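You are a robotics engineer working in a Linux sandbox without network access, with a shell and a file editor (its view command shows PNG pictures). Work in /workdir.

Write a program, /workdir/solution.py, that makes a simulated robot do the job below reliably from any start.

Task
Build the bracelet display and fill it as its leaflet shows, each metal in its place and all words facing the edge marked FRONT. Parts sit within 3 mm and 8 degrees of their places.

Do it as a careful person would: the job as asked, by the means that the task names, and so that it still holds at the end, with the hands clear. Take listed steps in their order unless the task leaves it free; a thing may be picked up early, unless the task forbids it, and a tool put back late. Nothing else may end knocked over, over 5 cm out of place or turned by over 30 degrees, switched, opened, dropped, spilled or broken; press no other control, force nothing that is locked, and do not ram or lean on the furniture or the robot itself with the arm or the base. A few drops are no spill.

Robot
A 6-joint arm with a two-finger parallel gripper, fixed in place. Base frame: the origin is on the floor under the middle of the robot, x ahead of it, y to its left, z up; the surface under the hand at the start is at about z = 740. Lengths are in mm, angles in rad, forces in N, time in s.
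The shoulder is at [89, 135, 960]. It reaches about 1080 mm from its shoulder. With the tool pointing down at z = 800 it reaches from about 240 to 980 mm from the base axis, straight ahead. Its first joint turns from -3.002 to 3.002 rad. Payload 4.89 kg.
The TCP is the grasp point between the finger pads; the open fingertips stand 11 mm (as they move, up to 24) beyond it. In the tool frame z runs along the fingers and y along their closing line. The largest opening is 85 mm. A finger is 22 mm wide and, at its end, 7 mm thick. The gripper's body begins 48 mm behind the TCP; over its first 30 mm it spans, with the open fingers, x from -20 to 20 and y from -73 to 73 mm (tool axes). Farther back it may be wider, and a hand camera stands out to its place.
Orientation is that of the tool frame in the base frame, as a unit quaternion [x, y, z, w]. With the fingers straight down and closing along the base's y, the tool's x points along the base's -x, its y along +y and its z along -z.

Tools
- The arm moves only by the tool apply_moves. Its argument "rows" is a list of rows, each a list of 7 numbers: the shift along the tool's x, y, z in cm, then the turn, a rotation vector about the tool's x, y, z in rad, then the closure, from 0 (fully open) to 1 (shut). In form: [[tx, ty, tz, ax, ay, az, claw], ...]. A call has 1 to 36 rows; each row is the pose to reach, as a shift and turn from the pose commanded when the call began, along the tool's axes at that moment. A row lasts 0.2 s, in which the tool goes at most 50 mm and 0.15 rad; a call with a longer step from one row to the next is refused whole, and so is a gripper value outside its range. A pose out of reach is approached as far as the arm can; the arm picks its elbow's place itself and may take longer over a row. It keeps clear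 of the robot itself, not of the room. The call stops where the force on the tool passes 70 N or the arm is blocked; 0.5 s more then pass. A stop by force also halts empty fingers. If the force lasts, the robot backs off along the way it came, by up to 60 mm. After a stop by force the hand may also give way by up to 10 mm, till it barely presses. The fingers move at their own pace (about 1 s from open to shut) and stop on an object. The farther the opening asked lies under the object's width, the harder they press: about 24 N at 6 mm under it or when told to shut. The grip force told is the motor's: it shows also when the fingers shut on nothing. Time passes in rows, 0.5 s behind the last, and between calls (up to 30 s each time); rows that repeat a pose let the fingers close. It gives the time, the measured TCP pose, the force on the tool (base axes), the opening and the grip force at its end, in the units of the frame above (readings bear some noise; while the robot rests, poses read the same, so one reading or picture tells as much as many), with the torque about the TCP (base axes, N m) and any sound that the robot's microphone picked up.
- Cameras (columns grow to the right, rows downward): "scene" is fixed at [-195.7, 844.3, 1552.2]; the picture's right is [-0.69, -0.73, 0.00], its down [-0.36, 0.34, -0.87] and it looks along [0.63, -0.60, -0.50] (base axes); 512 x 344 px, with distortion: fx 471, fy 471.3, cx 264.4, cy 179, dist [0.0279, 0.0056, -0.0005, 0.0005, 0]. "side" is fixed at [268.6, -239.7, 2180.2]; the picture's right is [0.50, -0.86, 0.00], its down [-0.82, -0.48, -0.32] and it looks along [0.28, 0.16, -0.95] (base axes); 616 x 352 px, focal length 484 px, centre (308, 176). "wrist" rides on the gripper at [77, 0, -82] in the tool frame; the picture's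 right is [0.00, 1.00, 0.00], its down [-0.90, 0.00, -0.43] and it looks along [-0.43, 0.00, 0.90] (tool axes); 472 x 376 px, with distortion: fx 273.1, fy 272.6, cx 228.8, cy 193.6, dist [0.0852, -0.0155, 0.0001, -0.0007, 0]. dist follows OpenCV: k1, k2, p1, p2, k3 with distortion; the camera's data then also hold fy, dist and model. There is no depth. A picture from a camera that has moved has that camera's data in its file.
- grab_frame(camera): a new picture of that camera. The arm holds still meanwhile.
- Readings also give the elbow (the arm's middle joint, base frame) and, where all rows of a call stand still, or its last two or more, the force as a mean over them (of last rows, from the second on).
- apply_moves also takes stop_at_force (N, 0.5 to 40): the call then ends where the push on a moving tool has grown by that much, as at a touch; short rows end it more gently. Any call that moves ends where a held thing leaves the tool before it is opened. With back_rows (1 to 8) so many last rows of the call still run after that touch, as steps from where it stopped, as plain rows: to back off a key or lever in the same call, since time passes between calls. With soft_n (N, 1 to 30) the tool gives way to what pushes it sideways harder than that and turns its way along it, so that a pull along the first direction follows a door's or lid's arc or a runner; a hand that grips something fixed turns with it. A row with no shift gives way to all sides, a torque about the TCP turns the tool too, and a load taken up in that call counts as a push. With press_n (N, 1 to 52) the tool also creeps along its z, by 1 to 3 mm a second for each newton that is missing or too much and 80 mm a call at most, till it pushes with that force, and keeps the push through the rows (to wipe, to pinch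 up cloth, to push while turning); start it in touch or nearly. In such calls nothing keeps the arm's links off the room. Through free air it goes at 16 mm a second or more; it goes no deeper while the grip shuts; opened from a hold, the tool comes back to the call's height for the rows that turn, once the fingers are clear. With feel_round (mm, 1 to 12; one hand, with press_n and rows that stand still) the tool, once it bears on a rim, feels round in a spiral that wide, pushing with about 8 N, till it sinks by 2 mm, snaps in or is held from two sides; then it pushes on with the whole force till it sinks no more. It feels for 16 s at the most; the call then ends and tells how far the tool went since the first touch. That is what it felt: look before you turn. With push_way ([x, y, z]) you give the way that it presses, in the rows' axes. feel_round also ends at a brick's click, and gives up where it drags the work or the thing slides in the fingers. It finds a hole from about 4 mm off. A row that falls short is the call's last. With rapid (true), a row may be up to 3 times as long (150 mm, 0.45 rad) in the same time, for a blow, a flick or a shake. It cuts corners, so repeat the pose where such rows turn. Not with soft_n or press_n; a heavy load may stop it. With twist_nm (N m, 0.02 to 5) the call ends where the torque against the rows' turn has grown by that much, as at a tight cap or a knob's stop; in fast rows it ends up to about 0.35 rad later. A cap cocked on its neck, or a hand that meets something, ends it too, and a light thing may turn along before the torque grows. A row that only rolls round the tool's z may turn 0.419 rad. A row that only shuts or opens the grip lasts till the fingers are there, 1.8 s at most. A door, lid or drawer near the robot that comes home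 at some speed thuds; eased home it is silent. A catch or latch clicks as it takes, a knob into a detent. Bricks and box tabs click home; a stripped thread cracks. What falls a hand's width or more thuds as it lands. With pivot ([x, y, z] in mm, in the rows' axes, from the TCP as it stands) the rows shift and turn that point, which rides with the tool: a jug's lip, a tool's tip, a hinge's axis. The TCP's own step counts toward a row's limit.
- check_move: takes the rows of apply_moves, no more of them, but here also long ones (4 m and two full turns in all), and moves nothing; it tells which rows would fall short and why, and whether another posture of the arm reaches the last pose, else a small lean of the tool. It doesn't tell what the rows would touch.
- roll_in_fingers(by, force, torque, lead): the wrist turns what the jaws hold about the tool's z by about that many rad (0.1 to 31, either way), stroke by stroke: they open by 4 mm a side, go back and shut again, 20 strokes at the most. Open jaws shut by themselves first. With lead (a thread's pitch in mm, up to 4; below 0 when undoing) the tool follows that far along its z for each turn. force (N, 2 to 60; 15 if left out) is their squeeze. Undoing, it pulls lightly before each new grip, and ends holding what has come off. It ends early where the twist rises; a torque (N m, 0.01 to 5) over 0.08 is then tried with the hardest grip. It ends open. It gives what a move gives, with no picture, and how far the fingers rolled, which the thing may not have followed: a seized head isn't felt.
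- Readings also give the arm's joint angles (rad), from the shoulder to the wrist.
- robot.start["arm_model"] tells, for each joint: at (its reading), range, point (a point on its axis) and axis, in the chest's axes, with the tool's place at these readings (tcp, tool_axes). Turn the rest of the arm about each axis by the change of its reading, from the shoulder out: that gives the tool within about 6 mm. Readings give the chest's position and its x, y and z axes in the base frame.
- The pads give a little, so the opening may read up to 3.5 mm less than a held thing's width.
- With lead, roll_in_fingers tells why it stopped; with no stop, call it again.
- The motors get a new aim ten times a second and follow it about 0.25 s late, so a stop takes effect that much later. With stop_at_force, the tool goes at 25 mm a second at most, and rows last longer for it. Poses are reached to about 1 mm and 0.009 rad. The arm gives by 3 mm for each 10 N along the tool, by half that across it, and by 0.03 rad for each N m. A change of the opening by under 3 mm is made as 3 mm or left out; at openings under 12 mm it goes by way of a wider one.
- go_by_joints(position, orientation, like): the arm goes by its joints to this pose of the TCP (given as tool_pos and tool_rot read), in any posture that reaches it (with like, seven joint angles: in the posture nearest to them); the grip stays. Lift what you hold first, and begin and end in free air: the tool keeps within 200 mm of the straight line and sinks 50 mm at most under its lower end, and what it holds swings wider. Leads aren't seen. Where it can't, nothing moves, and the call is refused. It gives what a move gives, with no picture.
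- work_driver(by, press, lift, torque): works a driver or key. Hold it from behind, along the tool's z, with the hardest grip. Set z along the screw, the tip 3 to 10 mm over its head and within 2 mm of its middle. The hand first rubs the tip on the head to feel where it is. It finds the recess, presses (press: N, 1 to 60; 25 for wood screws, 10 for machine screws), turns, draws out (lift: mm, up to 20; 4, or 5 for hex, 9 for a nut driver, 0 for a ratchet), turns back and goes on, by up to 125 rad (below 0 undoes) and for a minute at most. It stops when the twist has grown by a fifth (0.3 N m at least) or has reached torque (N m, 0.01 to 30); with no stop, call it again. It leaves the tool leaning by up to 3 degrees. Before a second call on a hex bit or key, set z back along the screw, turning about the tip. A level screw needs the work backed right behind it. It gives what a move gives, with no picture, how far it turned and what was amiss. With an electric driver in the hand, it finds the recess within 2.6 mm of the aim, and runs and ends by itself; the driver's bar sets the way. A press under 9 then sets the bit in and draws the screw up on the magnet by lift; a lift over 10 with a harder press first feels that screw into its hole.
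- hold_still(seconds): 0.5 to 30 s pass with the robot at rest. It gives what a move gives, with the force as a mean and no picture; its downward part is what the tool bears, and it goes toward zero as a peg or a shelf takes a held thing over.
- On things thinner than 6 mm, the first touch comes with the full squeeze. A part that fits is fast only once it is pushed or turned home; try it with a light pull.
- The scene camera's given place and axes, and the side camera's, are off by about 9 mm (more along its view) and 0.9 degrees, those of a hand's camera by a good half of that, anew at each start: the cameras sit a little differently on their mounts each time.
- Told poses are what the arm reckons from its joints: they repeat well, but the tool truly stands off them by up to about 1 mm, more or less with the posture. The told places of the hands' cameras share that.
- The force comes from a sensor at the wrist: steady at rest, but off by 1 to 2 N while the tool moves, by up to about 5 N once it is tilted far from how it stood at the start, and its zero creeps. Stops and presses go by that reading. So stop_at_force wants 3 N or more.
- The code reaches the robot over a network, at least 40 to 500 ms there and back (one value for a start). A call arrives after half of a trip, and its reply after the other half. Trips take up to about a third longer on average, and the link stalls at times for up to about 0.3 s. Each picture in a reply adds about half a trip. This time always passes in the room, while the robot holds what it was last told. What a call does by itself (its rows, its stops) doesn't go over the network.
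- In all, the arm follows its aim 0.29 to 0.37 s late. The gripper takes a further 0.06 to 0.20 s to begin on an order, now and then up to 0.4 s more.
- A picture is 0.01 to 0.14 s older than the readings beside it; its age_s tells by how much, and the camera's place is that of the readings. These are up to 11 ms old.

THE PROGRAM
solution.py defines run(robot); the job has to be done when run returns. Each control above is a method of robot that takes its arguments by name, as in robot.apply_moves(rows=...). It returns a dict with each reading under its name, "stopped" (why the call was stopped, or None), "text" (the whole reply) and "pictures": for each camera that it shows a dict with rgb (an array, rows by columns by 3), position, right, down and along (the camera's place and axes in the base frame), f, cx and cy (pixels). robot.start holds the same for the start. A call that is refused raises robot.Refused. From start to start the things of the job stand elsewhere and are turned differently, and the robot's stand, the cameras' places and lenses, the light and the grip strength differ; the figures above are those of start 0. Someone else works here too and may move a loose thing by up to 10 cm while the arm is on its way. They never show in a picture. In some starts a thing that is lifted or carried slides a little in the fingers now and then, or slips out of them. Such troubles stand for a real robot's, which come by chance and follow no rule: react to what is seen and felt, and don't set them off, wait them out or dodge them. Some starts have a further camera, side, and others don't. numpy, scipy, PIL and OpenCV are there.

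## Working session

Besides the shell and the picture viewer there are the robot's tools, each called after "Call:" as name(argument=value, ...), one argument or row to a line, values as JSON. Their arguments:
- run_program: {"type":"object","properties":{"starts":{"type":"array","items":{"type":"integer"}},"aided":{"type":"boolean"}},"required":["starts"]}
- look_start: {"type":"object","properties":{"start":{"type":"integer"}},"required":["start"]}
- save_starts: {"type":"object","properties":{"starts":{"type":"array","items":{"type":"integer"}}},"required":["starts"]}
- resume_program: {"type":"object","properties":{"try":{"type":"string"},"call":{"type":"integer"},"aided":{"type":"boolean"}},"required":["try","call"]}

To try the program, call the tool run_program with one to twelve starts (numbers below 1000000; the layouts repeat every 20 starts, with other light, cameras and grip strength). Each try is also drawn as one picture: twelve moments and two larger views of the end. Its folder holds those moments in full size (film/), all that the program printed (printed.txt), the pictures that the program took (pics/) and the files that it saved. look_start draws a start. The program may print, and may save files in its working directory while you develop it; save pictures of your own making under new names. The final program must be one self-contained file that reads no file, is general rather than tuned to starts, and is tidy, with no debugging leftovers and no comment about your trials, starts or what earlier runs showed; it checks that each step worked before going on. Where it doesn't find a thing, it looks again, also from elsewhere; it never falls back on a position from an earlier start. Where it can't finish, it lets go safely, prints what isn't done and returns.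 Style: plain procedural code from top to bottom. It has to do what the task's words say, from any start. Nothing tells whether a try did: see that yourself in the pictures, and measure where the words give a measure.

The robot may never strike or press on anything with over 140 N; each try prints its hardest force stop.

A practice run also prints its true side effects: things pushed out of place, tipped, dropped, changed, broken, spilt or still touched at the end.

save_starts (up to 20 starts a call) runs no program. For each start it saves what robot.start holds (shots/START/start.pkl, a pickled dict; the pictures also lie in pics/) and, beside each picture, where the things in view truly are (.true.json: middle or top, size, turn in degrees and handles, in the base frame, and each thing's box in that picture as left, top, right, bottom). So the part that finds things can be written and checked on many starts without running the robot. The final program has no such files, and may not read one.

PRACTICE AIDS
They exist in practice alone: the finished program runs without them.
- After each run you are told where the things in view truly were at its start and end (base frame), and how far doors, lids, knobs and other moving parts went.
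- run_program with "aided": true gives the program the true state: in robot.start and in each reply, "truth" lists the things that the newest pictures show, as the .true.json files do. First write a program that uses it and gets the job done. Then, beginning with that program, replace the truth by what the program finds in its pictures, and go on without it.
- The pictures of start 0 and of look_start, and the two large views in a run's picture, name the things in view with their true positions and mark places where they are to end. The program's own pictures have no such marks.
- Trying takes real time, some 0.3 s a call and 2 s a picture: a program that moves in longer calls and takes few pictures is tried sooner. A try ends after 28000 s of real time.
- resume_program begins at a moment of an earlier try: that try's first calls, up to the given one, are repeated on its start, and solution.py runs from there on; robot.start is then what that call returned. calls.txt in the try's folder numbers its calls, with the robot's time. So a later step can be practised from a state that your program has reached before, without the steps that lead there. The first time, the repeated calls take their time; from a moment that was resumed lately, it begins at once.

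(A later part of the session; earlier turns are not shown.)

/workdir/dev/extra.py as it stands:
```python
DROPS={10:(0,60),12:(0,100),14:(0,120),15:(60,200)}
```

```bash
cd /workdir/dev; ls; cat hook.py; cat mk.py; cat build.sh; wc -l s*.py
```

```text
base.py
bench0.pkl
bench0.py
bench1.py
bench2.py
build.sh
cal.pkl
cases.pkl
dbg.py
e1.py
e10.py
e11.py
e12.py
e13.py
e14.py
e15.py
e2.py
e3.py
e4.py
e5.py
e6.py
e7.py
e8.py
e9.py
ed.py
ev.sh
extra.py
geo.py
hook.py
id2.py
id3.pkl
id3.py
id4.py
ident.py
mk.py
mk_cases.py
mont.py
old
ov.py
rep.py
s0_head.py
s1_pose.py
s2_shape.py
s3_vision.py
s4_fit.py
s5_move.py
s6_find.py
s7_handle.py
t_47.py
t_cal.py
t_cal2.py
t_cal3.py
t_cal4.py
t_cuffs.py
t_down.py
t_e12.py
t_e15.py
t_env.py
t_face.py
t_find.py
t_fing.py
t_fw.py
t_g.py
t_h2.py
t_h3.py
t_hold.py
t_hunt.py
t_lay.py
t_leaf.py
t_leaf2.py
t_map.py
t_metal.py
t_mos.py
t_peg.py
t_pl.py
t_plinth.py
t_rank.py
t_sh.py
t_shade.py
t_show.py
t_sign.py
t_sock.py
t_stock.py
t_tray.py
t_tw.py
t_v.py
t_w2.py
t_wall.py
t_way.py
t_words.py
t_words2.py
t_words3.py
t_words4.py
tune.py
wordmean.pkl
words.pkl
x_exp1.py
x_surv.py
x_survey.py
zoom.py

# ---- dev hook
import pickle, time as _time, sys as _sys
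_LOG=[]; _look=look; _run=run; _SN={}; _J=[None]; DROPS={}; RESUME=None
def _flush(last=False):
    k=(len(_LOG)-1)//50
    if _LOG and (last or len(_LOG)%50==0):
        pickle.dump(_LOG[50*k:],open(f'log{k:02d}.pkl','wb'))
        for i in range(50*k,len(_LOG)): _LOG[i]=None
def look(robot):
    v=_look(robot); e={k:x for k,x in v.items() if k not in ('image','held','interest')}; e['rgb']=robot._pic['rgb']; e['truth']=robot._truth
    f=_sys._getframe(1); e['by']=f.f_code.co_name+'<'+f.f_back.f_code.co_name
    e['state']=pickle.loads(pickle.dumps(state)); e['n']=robot._n; _LOG.append(e)
    e['i']=len(_LOG)-1; _flush()
    return v
class _R:
    def __init__(s,r): s._r=r; s.start=r.start; s.Refused=r.Refused; s._n=0; s._truth=None; s._calls=open('trace.txt','w')
    def __getattr__(s,n):
        def f(**k):
            o=getattr(s._r,n)(**k); s._n+=1
            if n=='grab_frame' and k['camera']=='wrist': s._pic=o['pictures'][k['camera']]; s._truth=o.get('truth'); print(s._n,'look',len(_LOG),file=s._calls)
            elif 'tool_pos' in o:
                fr=_sys._getframe(1); names=[]
                while fr and len(names)<4:
                    if fr.f_code.co_name not in ('<genexpr>','follow','send','_send','<listcomp>'): names.append(fr.f_code.co_name)
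                    fr=fr.f_back
                print(s._n,'<'.join(names),len(k.get('rows',[])),k.get('stop_at_force',''),o['time'],o['tool_pos'],o['force'],o['grip_width'],o['finger_force'],(o['stopped'] or '')[:50],o.get('sound') or o.get('sounds') or '',file=s._calls)
                if o['stopped'] and 'as much as was asked' not in o['stopped']: show('STOP '+'<'.join(names)+' '+o['stopped'][:70])
            s._calls.flush()
            return o
        return f
_build=build; _work_on=work_on; _hunt=hunt; _travel=travel; _follow=follow
def build(robot,jobs): _J[0]=jobs; _build(robot,jobs)
def _snap(robot): _SN[robot._n]=pickle.dumps((state,_J[0])); show(f'snap {robot._n}')
def work_on(robot,job): _snap(robot); state['_job']=job['name']; _work_on(robot,job)
def hunt(robot,part): _snap(robot); _hunt(robot,part); _truths(robot,part)
def _truths(robot,part):
    t=robot._truth; t=t.get('things',t) if isinstance(t,dict) else t
    key={'side':'side','step':'step','sign':'sign','former':'former','cuff':'wide cuff'}[part['kind']]
    c=[x for x in t or [] if isinstance(x,dict) and key in x.get('name','')]
    m=middle_of(part['kind'],part['pose'])
    if c:
        x=min(c,key=lambda x:np.linalg.norm(np.array(x['centre'])-m)); show(f"  truth near {np.round(m)}: "+str({k:v for k,v in x.items() if k in ('centre','yaw','tilt')})[:160])
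_send=send; _carry=carry; _D={'t':None}; _rng=np.random.default_rng(0)
def carry(robot,target):
    job=[j for j in _J[0] if j['name']==state['_job']][0]; n=[j['name'] for j in _J[0]].index(job['name']); _D['t']=None
    if DROPS.get(n) and np.linalg.norm((target-place_of(job))[:2,3])<8 and np.linalg.norm((target-state['held']['pose'])[:2,3])>60:
        lo,hi=DROPS.pop(n); _D['t']=(target,_rng.uniform(lo,hi))
    r=_carry(robot,target); _D['t']=None; return r
def send(robot,poses,**o):
    part=state['held']
    if part and _D['t']:
        target,dist=_D['t']; d=[np.linalg.norm((T@state['in_hand']-target)[:2,3]) for T in poses]
        k=next((i for i,x in enumerate(d) if x<=dist+.5),None)
        if k is not None:
            _D['t']=None; back=inverse(state['hand']@UPRIGHT); c=float(np.clip(1-(state['opening']+8)/85.3,0,1))
            k=max(k-1,0); P=list(poses[:k+3]); P+=[P[-1]]*2; P=P[:36]
            rows=[[*map(float,s[:3]/10),*map(float,s[3:]),state['claw'] if i<k else c] for i,s in enumerate(to_step(back@T@UPRIGHT) for T in P)]
            note(robot.apply_moves(rows=rows)); part['pose']=part['last_held']=state['hand']@state['in_hand']
            state['claw']=c; state['held']=None; part['fallen']=True; _send(robot,[state['hand']]*3)
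            show(f'TEST drop {part["kind"]} {dist:.0f} d',part['pose'],place_of([j for j in _J[0] if j['name']==state['_job']][0])); return False
    return _send(robot,poses,**o)
def run(robot):
    global _rng
    t=_time.process_time(); R=_R(robot); _rng=np.random.default_rng(int(np.asarray(robot.start['pictures']['wrist']['rgb']).sum()))
    try:
        if RESUME:
            RS=min(RESUME,key=lambda r:np.linalg.norm(pickle.loads(r[1])[0]['hand'][:3,3]-robot.start['tool_pos'])); st,jobs=pickle.loads(RS[1]); state.update(st); [p.setdefault('last_held',p['pose']) for p in state['parts']]; R._n=RS[0]; build(R,jobs); print('left',[j['name'] for j in jobs if not is_done(j)][:1])
        else: _run(R)
    finally:
        _flush(len(_LOG)%50>0); pickle.dump(_SN,open('snaps.pkl','wb')); pickle.dump(state,open('state.pkl','wb')); print('cpu',round(_time.process_time()-t))
_dbg=open('dbg.txt','w')
def show(name, T=None, ref=None):
    if T is None: print(f"[{len(_LOG)-1}]",name,file=_dbg); return
    if ref is not None:
        D=inverse(ref)@T
        if abs(yaw_of(D))>150: D=D@pose(yaw=180)
        T=D; name+=' d'
    import warnings; warnings.simplefilter('ignore')
    e=Rotation.from_matrix(T[:3,:3]).as_euler('ZYX',degrees=True)
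    print(f"[{len(_LOG)-1}]",name,'%.1f %.1f %.1f | %.1f %.1f %.1f'%(*T[:3,3],*e),file=_dbg); _dbg.flush()
_print=print
def print(*a,**k):
    if 'file' in k: return _print(*a,**k)
    _print(*a,file=_dbg); _dbg.flush()
    _print(*a[:1] if len(str(a))<150 else [str(a[0])[:120]],*a[1:])
# mk.py [DROPS-literal] [run call]... : dev build with forced drops and/or resume snapshots (chosen by nearest hand pose)
from t_hunt import *
import subprocess
a=sys.argv[1:]; s=''
def snap(r,c):
    run=glob.glob('/workdir/runs/'+r)[0]; st,jobs=pickle.loads(pickle.load(open(run+'/snaps.pkl','rb'))[int(c)])
    sg=[p for p in st['parts'] if p['kind']=='sign']
    if sg and 'words' not in sg[0]:
        L=views_of(G,run.replace('027','026'),range(14,22)); k=next(i for i,e in enumerate(L) if any(p['kind']=='sign' for p in e['state']['parts'])); state.update(L[k]['state'])
        sg[0]['words']=strokes_of(sign_words(L[k-3:k],parts_of('sign')[0]['pose']))
    return pickle.dumps((st,jobs))
if a and a[0].startswith('{'): s+=f'DROPS={a.pop(0)}\n'
if a: s+="RESUME=["+",".join(f"({c},{snap(r,c)!r})" for r,c in zip(a[::2],a[1::2]))+"]\n"
open('/workdir/dev/extra.py','w').write(s); subprocess.run(['/workdir/dev/build.sh','hook.py','extra.py'])
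#!/bin/bash
# usage: build.sh [extra files]; without any, the show(...) lines are stripped
cd /workdir/dev
cat s0_head.py s1_pose.py s2_shape.py s3_vision.py s4_fit.py s5_move.py s6_find.py s7_handle.py "$@" > ../solution.py
[ $# = 0 ] && sed -i '/^ *show(/d' ../solution.py
python3 -m py_compile ../solution.py && rm -rf ../__pycache__ && wc -l ../solution.py
   26 s0_head.py
   60 s1_pose.py
  165 s2_shape.py
  145 s3_vision.py
  220 s4_fit.py
  258 s5_move.py
  487 s6_find.py
  575 s7_handle.py
 1936 total
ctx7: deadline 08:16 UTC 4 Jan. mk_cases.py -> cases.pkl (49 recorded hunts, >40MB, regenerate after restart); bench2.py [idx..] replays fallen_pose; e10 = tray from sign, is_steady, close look
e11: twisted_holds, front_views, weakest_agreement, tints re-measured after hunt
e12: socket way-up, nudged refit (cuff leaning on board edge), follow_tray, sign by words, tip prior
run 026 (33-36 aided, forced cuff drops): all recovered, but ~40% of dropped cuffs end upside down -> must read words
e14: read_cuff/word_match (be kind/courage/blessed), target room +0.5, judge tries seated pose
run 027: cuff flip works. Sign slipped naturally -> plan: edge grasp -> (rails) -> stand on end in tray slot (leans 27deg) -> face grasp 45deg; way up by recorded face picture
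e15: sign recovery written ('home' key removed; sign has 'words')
```

```bash
cd /workdir/dev; cat s0_head.py s1_pose.py s2_shape.py s3_vision.py
```

```text
"""Builds the bracelet display and fills it as its leaflet shows.

The parts are found by fitting their known shapes to the edges in the wrist camera's pictures.
Lengths are in mm and angles in degrees unless a name says otherwise; poses are 4 x 4 matrices.
The display's frame is the plinth's: x to the right as seen from FRONT, y to the back, z up.
"""
from collections import Counter
from itertools import product

import cv2
import numpy as np
from scipy.optimize import least_squares, linear_sum_assignment
from scipy.spatial.distance import cdist
from scipy.spatial.transform import Rotation

TABLE = 740.0
BOARD_HEIGHT = 8.0
PLINTH_HEIGHT = 18.0
STEP_THICKNESS = 9.0
SIDE_X = 113.0
PEG_X = (-68.0, 0.0, 68.0)
TRAY_SLOT_Y = (82.0, 124.0)

# What is known of the robot and of the things on the table.
state = {"mount": np.eye(4), "wall": None, "leaflet": np.zeros((1, 3)), "parts": [], "held": None, "claw": 0.0}


# ---------------------------------------------------------------- poses

def pose(x=0.0, y=0.0, z=0.0, yaw=0.0, pitch=0.0, roll=0.0):
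    T = np.eye(4)
    T[:3, :3] = Rotation.from_euler("ZYX", [yaw, pitch, roll], degrees=True).as_matrix()
    T[:3, 3] = x, y, z
    return T


def from_step(step):
    """The pose for a shift (mm) followed by a rotation vector (rad)."""
    T = np.eye(4)
    T[:3, :3] = Rotation.from_rotvec(step[3:]).as_matrix()
    T[:3, 3] = step[:3]
    return T


def to_step(T):
    return np.r_[T[:3, 3], Rotation.from_matrix(T[:3, :3]).as_rotvec()]


def inverse(T):
    return np.linalg.inv(T)


def transform(T, points):
    return np.asarray(points, float) @ T[:3, :3].T + T[:3, 3]


def shifted(T, x=0.0, y=0.0, z=0.0):
    """T, moved along the base's axes."""
    return pose(x, y, z) @ T


def yaw_of(T):
    return np.degrees(np.arctan2(T[1, 0] - T[0, 1], T[0, 0] + T[1, 1]))


def bearing(point):
    return np.degrees(np.arctan2(point[1], point[0]))


def tilt_of(T):
    return np.degrees(np.arccos(np.clip(T[2, 2], -1, 1)))


def levelled(T):
    return pose(*T[:3, 3], yaw_of(T))


def wrap(angle):
    return (angle + 180) % 360 - 180


def apart(A, B):
    """Distance and angle between two poses."""
    step = to_step(inverse(A) @ B)
    return np.linalg.norm(step[:3]), np.degrees(np.linalg.norm(step[3:]))


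# ---------------------------------------------------------------- shapes
# A shape holds points on a part's edges, boxes that fill the part, and points to keep clear of.
# An edge point is a row of: place, direction, the two faces' normals, the two faces' extents.

def edge(start, end, normal_a, normal_b, across_a, across_b, spacing):
    start, end = np.array(start, float), np.array(end, float)
    length = np.linalg.norm(end - start)
    count = max(2, int(length / spacing + 0.47))
    margin = min(1.5 / length, 0.3)
    places = start + np.linspace(margin, 1 - margin, count)[:, None] * (end - start)
    rest = np.r_[(end - start) / length, normal_a, normal_b, across_a, across_b]
    return np.c_[places, np.tile(rest, (count, 1))]


def box_edges(low, high, spacing):
    corners, axes, rows = np.array([low, high], float), np.eye(3), []
    size = corners[1] - corners[0]
    for along, a, b in ((0, 1, 2), (1, 0, 2), (2, 0, 1)):
        for i in (0, 1):
            for j in (0, 1):
                start = axes[along] * corners[0] + axes[a] * corners[i] + axes[b] * corners[j]
                normal_a, normal_b = axes[a] * (2 * i - 1), axes[b] * (2 * j - 1)
                rows.append(edge(start, start + axes[along] * size, normal_a, normal_b,
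                                 -normal_b * size[b], -normal_a * size[a], spacing))
    return np.vstack(rows)


def hole_edges(x, y, z, half_x, half_y, depth, spacing):
    """The rim of a rectangular hole in a top face."""
    centre, rows = np.array([x, y, z], float), []
    for out, along in (([half_x, 0, 0], [0, half_y, 0]), ([0, half_y, 0], [half_x, 0, 0])):
        for side in (np.array(out, float), -np.array(out, float)):
            normal = -side / np.linalg.norm(side)
            rows.append(edge(centre + side - along, centre + side + along, [0, 0, 1], normal,
                             -20 * normal, [0, 0, -depth], spacing))
    return np.vstack(rows)


def oval_edges(a, b, z, angles, faces):
    """Points on an oval. `faces` holds two normals and two extents as (outward, upward) pairs."""
    c, s, zero = np.cos(np.radians(angles)), np.sin(np.radians(angles)), np.zeros(len(angles))
    out = np.c_[b * c, a * s, zero] / np.hypot(b * c, a * s)[:, None]
    vectors = [out * outward + [0, 0, upward] for outward, upward in faces]
    return np.hstack([np.c_[a * c, b * s, zero + z], np.cross([0, 0, 1], out)] + vectors)


def patch(x_range, y_range, z, spacing):
    """A level grid of points."""
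    x, y = np.meshgrid(*(np.linspace(low, high, int((high - low) / spacing) + 2) for low, high in (x_range, y_range)))
    return np.c_[x.ravel(), y.ravel(), np.full(x.size, z)]


def corners_of(boxes):
    return np.vstack([boxes[:, [i, j, k], [0, 1, 2]] for i in (0, 1) for j in (0, 1) for k in (0, 1)])


def make_shape(edges, boxes, tops=(), crease=1.0):
    """`tops` are points on wide faces; `crease` tells how well an edge shows where both its faces are in sight."""
    edges, boxes = np.vstack(edges), np.array(boxes, float).reshape(-1, 2, 3)
    points = np.vstack([edges[::2, :3], corners_of(boxes), *tops])
    return {"edges": edges, "boxes": boxes, "points": points, "crease": crease}


def plate_edges(outline, half, spacing):
    """The edges of a plate across x whose outline, as (y, z) pairs, runs anticlockwise."""
    corners = np.array([[0, y, z] for y, z in outline], float)
    ways = np.roll(corners, -1, 0) - corners
    normals = np.cross(ways, [1, 0, 0]) / np.linalg.norm(ways, axis=1)[:, None]
    across, rows = np.array([half, 0, 0]), []
    for i, corner in enumerate(corners):
        for side in (across, -across):
            rows.append(edge(corner + side, corner + side + ways[i], side / half, normals[i],
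                             -12 * normals[i], -2 * side, spacing))
        rows.append(edge(corner - across, corner + across, normals[i - 1], normals[i],
                         -ways[i - 1], ways[i], spacing / 4))
    return np.vstack(rows)


def plinth_shape():
    body = [-134.8, -94.8, 0], [134.8, 94.8, 17.8]
    slots = [hole_edges(x, 0, 17.8, 5.8, 40.9, 13, 3.0) for x in (-SIDE_X, SIDE_X)]
    return make_shape([box_edges(*body, 6.0), *slots], [body], [patch((-135, 135), (-95, 95), PLINTH_HEIGHT, 8)])


def board_shape():
    body = [-135, -140, 0], [135, 140, 7.3]
    return make_shape([box_edges(*body, 8.0)], [body], [patch((-135, 135), (-140, 140), BOARD_HEIGHT, 8)])


def tray_shape():
    """A board with two rails for the steps, two holders for the sign and a block with two slots for the sides."""
    blocks = [([-60, 69, 8], [60, 140, 24])]
    for way in (1, -1):
        blocks += [([86 * way - 4, -135, 8], [86 * way + 4, -4, 18]), ([70 * way - 8, 20, 8], [70 * way + 8, 50, 25])]
    board, tops = board_shape(), [patch(*np.transpose([low, high])[:2], high[2], 8) for low, high in blocks]
    edges = [box_edges(*block, 6.0) for block in blocks] + [hole_edges(0, y, 24, 40.7, 5.6, 13, 2.0) for y in TRAY_SLOT_Y]
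    return make_shape([board["edges"], *edges], [], [board["points"], *tops])


def side_shape():
    """Its origin is in the middle of the shoulder that rests on the plinth; its forked post is towards +y."""
    def tab(y, z):
        return [(y + 10, z), (y + 10, z + 7.2), (y + 9.5, z + 7.7), (y - 9.5, z + 7.7), (y - 10, z + 7.2), (y - 10, z)]
    outline = [(-87.5, 0), (87.5, 0), (87.5, 115), (76.8, 115), (76.8, 97), (72.2, 97), (72.2, 115), (61.5, 115),
               (61.5, 62.2), *tab(22.5, 62.2), (-8.35, 62.2), (-8.35, 25.9), *tab(-57.5, 25.9), (-87.5, 25.9)]
    blocks = [(-87.5, 87.5, 25.9), (-8.35, 87.5, 62.2), (61.5, 87.5, 97), (61.5, 72.2, 115), (76.8, 87.5, 115),
              (-67.5, -47.5, 33.1), (12.5, 32.5, 69.4)]
    boxes = [([-4.96, front, 0], [4.96, back, height]) for front, back, height in blocks]
    return make_shape([plate_edges(outline, 4.96, 3.5)], [*boxes, ([-5, -40, -13], [5, 40, 0])])


def pegs_shape():
    pegs = [([x - 8.1, -3.65, STEP_THICKNESS], [x + 8.1, 3.65, 16]) for x in PEG_X]
    return make_shape([box_edges(*peg, 1.5) for peg in pegs], pegs)


def step_shape():
    plank, pegs = ([-127.9, -26.95, 0], [127.9, 26.95, STEP_THICKNESS]), pegs_shape()
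    holes = [hole_edges(x, 0, STEP_THICKNESS, 5.95, 10.75, 9, 2.0) for x in (-SIDE_X, SIDE_X)]
    return make_shape([box_edges(*plank, 5.0), *holes, pegs["edges"]], [plank, *pegs["boxes"]],
                      [patch((-120, 120), (-19, 19), STEP_THICKNESS, 8)])


def sign_shape():
    """Its words are on the face towards -y."""
    body = [-127.9, -1.92, 0], [127.9, 1.92, 44.2]
    return make_shape([box_edges(*body, 3.0)], [body])


def former_shape():
    angles, bevel = np.arange(0, 360, 4.0), (0.87, 0.49)
    rims = [oval_edges(27.4, 20.1, 0.3, angles, [(1, 0), (0, -1), (0, 22), (-20, 0)]),
            oval_edges(27.4, 20.1, 21.3, angles, [(1, 0), bevel, (0, -22), (-10, 18)]),
            oval_edges(24.75, 17.45, 26, angles, [(0, 1), bevel, (-20, 0), (10, -18)])]
    for place, along, out in oval_edges(27.4, 20.1, 0, angles[::3], [(1, 0)]).reshape(-1, 3, 3):
        rims.append(edge(place, place + [0, 0, 21.3], out + 0.12 * along, out - 0.12 * along, -20 * out, -20 * out, 4.0))
    boxes = [([-x, -y, 0], [x, y, 24]) for x, y in ((25.5, 6), (19, 14), (9, 18.5))]
    return make_shape(rims, boxes, [patch((-16, 16), (-9, 9), 26, 10)], crease=0.08)


def socket_shape():
    """The hole in a former's underside."""
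    return make_shape([hole_edges(0, 0, 0, 8.8, 4.35, 8, 1.0) * np.tile([1, 1, -1], 6)], [])


def cuff_shape():
    """Its gap is towards +y, its words are towards -y."""
    angles, rims = np.linspace(125, 415, 60), []
    for a, b, outward in ((30.7, 23.2, 1), (28.83, 21.33, -1)):
        rims.append(oval_edges(a, b, 15, angles, [(0, 1), (outward, 0), (-20 * outward, 0), (0, -15)]))
        rims.append(oval_edges(a, b, 0, angles[::2], [(0, -1), (outward, 0), (-20 * outward, 0), (0, 15)]))
    for angle, way in ((123, 1), (57, -1)):
        place, along, out = oval_edges(29.77, 22.27, 15, np.array([angle]), [(1, 0)]).reshape(3, 3)
        along = way * along
        rims.append(edge(place - out, place + out, [0, 0, 1], -along, 20 * along, [0, 0, -15], 0.7))
        for side in (out, -out):
            rims.append(edge(place + side, place + side - [0, 0, 15], side, -along, 20 * along, -2 * side, 2.5))
    return make_shape(rims, [])


SHAPES = {"plinth": plinth_shape(), "board": board_shape(), "tray": tray_shape(), "side": side_shape(),
          "pegs": pegs_shape(), "step": step_shape(), "sign": sign_shape(), "former": former_shape(),
          "socket": socket_shape(), "cuff": cuff_shape()}


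# ---------------------------------------------------------------- pictures

def make_view(picture, tool=None, opening=None):
    """A picture with its camera; `tool` and `opening` are given for the wrist camera.

    Edges count only where the view's "interest" is 1.
    """
    told = np.eye(4)
    axes = np.array([picture["right"], picture["down"], picture["along"]], float).T
    told[:3, :3] = Rotation.from_matrix(axes).as_matrix()
    told[:3, 3] = picture["position"]
    light = 400 * (np.asarray(picture["rgb"], np.float32) / 255) ** 2.2
    return {"image": cv2.GaussianBlur(light, (0, 0), 0.6), "told": told, "tool": tool, "opening": opening, "held": [],
            "interest": np.ones(light.shape[:2], np.float32),
            "focal": np.array([picture["f"], picture.get("fy", picture["f"])], float),
            "centre": np.array([picture["cx"], picture["cy"]], float) - 0.5,
            "dist": np.array(picture.get("dist", np.zeros(5)), float)}


def camera_of(view):
    return view["told"] if view["tool"] is None else view["told"] @ state["mount"]


def project(view, points):
    """Pixels of points in the base frame, and whether each lies in the picture."""
    local = transform(inverse(camera_of(view)), points)
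    depth = np.maximum(local[..., 2], 1.0)
    x, y = local[..., 0] / depth, local[..., 1] / depth
    k1, k2, p1, p2, k3 = view["dist"]
    r2 = np.minimum(x * x + y * y, 2.0)
    radial = 1 + r2 * (k1 + r2 * (k2 + r2 * k3))
    bent = np.stack([x * radial + 2 * p1 * x * y + p2 * (r2 + 2 * x * x),
                     y * radial + p1 * (r2 + 2 * y * y) + 2 * p2 * x * y], -1)
    pixels = bent * view["focal"] + view["centre"]
    height, width = view["image"].shape[:2]
    inside = (local[..., 2] > 20) & (pixels > 3).all(-1) & (pixels < [width - 4, height - 4]).all(-1)
    return pixels, inside


def sample(image, pixels):
    """The image's values at an array of pixels."""
    flat = pixels.reshape(-1, 2).astype(np.float32)
    padded = np.resize(flat, (len(flat) // 1024 + 1, 1024, 2))
    values = cv2.remap(image, padded, None, cv2.INTER_LINEAR, borderMode=cv2.BORDER_REPLICATE)
    return values.reshape(-1, *image.shape[2:])[:len(flat)].reshape(pixels.shape[:-1] + image.shape[2:])


def fingertip(opening):
    """How far the fingertips stand beyond the TCP at this opening."""
    return np.sqrt(57.15 ** 2 - (opening / 2 - 5.5) ** 2) - 32.6


def gripper_boxes(opening):
    """Boxes that hold the fingers and their linkage, in the tool frame."""
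    inner, tip = opening / 2, fingertip(opening)
    finger = np.array([[[-11.5, inner - 0.5, tip - 40], [11.5, inner + 7.5, tip]],
                       [[-8.0, inner, tip - 40], [8.0, inner + 15.0, tip - 6.0]],
                       [[-10.0, inner, tip - 45], [10.0, inner + 22.0, tip - 24.0]],
                       [[-19.0, inner, tip - 62], [19.0, inner + 31.0, tip - 38.0]],
                       [[-20.0, max(inner - 22.0, 5), -80], [20.0, 73.0, -48.0]]])
    other = finger.copy()
    other[:, :, 1] = -finger[:, ::-1, 1]
    return np.concatenate([finger, other])


def hidden(eye, points, T, boxes, shrink):
    """Which points lie behind, or in, the boxes at pose T as seen from the eye."""
    back = inverse(T)
    eye = transform(back, eye)
    rays = (transform(back, points) - eye).T[:, None].copy() + 1e-9
    low, high = (boxes[:, 0] + shrink - eye).T[..., None] / rays, (boxes[:, 1] - shrink - eye).T[..., None] / rays
    enter, leave = np.minimum(low, high).max(0), np.maximum(low, high).min(0)
    return ((enter < leave) & (enter < 1) & (leave > 0)).any(0)


def blocked(view, points, others):
    """Which points the gripper or the other parts, as (shape, pose) pairs, hide in this view."""
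    eye, result = camera_of(view)[:3, 3], np.zeros(len(points), bool)
    if view["tool"] is not None:
        result |= hidden(eye, points, view["tool"], gripper_boxes(view["opening"] + 2.5), -0.8)
    for shape, T in [*others, *view["held"]]:
        if len(shape["boxes"]):
            result |= hidden(eye, points, T, shape["boxes"], 0.3)
    return result


def visible_edges(view, shape, T, others=()):
    """The shape's edge points in sight: their rows, pixels, normals in the picture and weights."""
    rows = shape["edges"]
    points = transform(T, rows[:, :3])
    pixels, inside = project(view, points)
    to_eye = transform(inverse(T), camera_of(view)[:3, 3]) - rows[:, :3]
    facing = np.c_[(rows[:, 6:9] * to_eye).sum(1) > 0, (rows[:, 9:12] * to_eye).sum(1) > 0]
    keep = np.flatnonzero(inside & facing.any(1))
    keep = keep[~blocked(view, points[keep], [(shape, T), *others])]
    rows, pixels, facing = rows[keep], pixels[keep], facing[keep]
    along = project(view, transform(T, rows[:, :3] + rows[:, 3:6]))[0] - pixels
    scale = np.linalg.norm(along, axis=1) + 1e-9
    normals = np.c_[-along[:, 1], along[:, 0]] / scale[:, None]
    weights = np.clip(scale * np.linalg.norm(to_eye[keep], axis=1) / view["focal"][0] * 1.5, 0, 1)
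    weights = np.where(facing.all(1), shape["crease"] * weights, weights)
    for face in (0, 1):
        far = project(view, transform(T, rows[:, :3] + rows[:, 12 + 3 * face:15 + 3 * face]))[0]
        narrow = facing[:, face] & (np.abs(((far - pixels) * normals).sum(1)) < 3)
        weights = np.where(narrow, 0.3 * weights, weights)
    return rows, pixels, normals, weights


def contrast_across(image, pixels, normals, offsets):
    """How strongly the colour changes along each normal, at these offsets from each pixel."""
    places = pixels[..., None, :] + normals[..., None, :] * offsets[:, None]
    across = normals[..., None, :]
    along = across[..., ::-1] * [1, -1]
    ahead = sample(image, places + 0.8 * across + 0.7 * along) + sample(image, places + 0.8 * across - 0.7 * along)
    behind = sample(image, places - 0.8 * across + 0.7 * along) + sample(image, places - 0.8 * across - 0.7 * along)
    return np.linalg.norm(ahead - behind, axis=-1) / 2, (ahead + behind).mean(-1) / 4


def nearest_edges(view, pixels, normals, reach):
    """For each pixel the way along its normal to the likeliest edge, and that edge's clearness."""
    offsets = np.arange(-reach - 0.5, reach + 0.6, 0.5)
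    change, level = contrast_across(view["image"], pixels, normals, offsets)
    left, middle, right = change[:, :-2], change[:, 1:-1], change[:, 2:]
    strength = middle / (level[:, 1:-1] + 4)
    clearness = strength ** 2 / (strength ** 2 + 0.2 ** 2) * ((middle >= left) & (middle > right))
    best = (clearness * strength ** 0.3 * np.exp(-(offsets[1:-1] / reach) ** 2 * 1.5)).argmax(1)
    at = np.arange(len(pixels)), best
    bend = np.minimum(left[at] - 2 * middle[at] + right[at], -1e-6)
    return offsets[1:-1][best] + np.clip(0.25 * (left[at] - right[at]) / bend, -0.5, 0.5), clearness[at]


def edge_equations(view, shape, T, others, reach, frame):
    """Misses in pixels with their weights, and their slopes by a motion of the frame and of the camera."""
    rows, pixels, normals, weights = visible_edges(view, shape, T, others)
    if not len(rows):
        return np.zeros(0), np.zeros(0), np.zeros(0), np.zeros((0, 6)), np.zeros((0, 6))
    miss, clearness = nearest_edges(view, pixels, normals, reach)
    to_camera, points = inverse(camera_of(view)) @ frame, transform(inverse(frame) @ T, rows[:, :3])
    local = transform(to_camera, points)
    slope = np.c_[normals, -(normals * local[:, :2]).sum(1) / local[:, 2]] * view["focal"][0] / local[:, 2:]
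    in_frame = slope @ to_camera[:3, :3]
    trust = sample(view["interest"], pixels + miss[:, None] * normals) * clearness / (1 + (miss / max(0.35 * reach, 0.6)) ** 2) ** 2
    return miss, weights, trust, np.c_[in_frame, np.cross(points, in_frame)], -np.c_[slope, np.cross(local, slope)]
```

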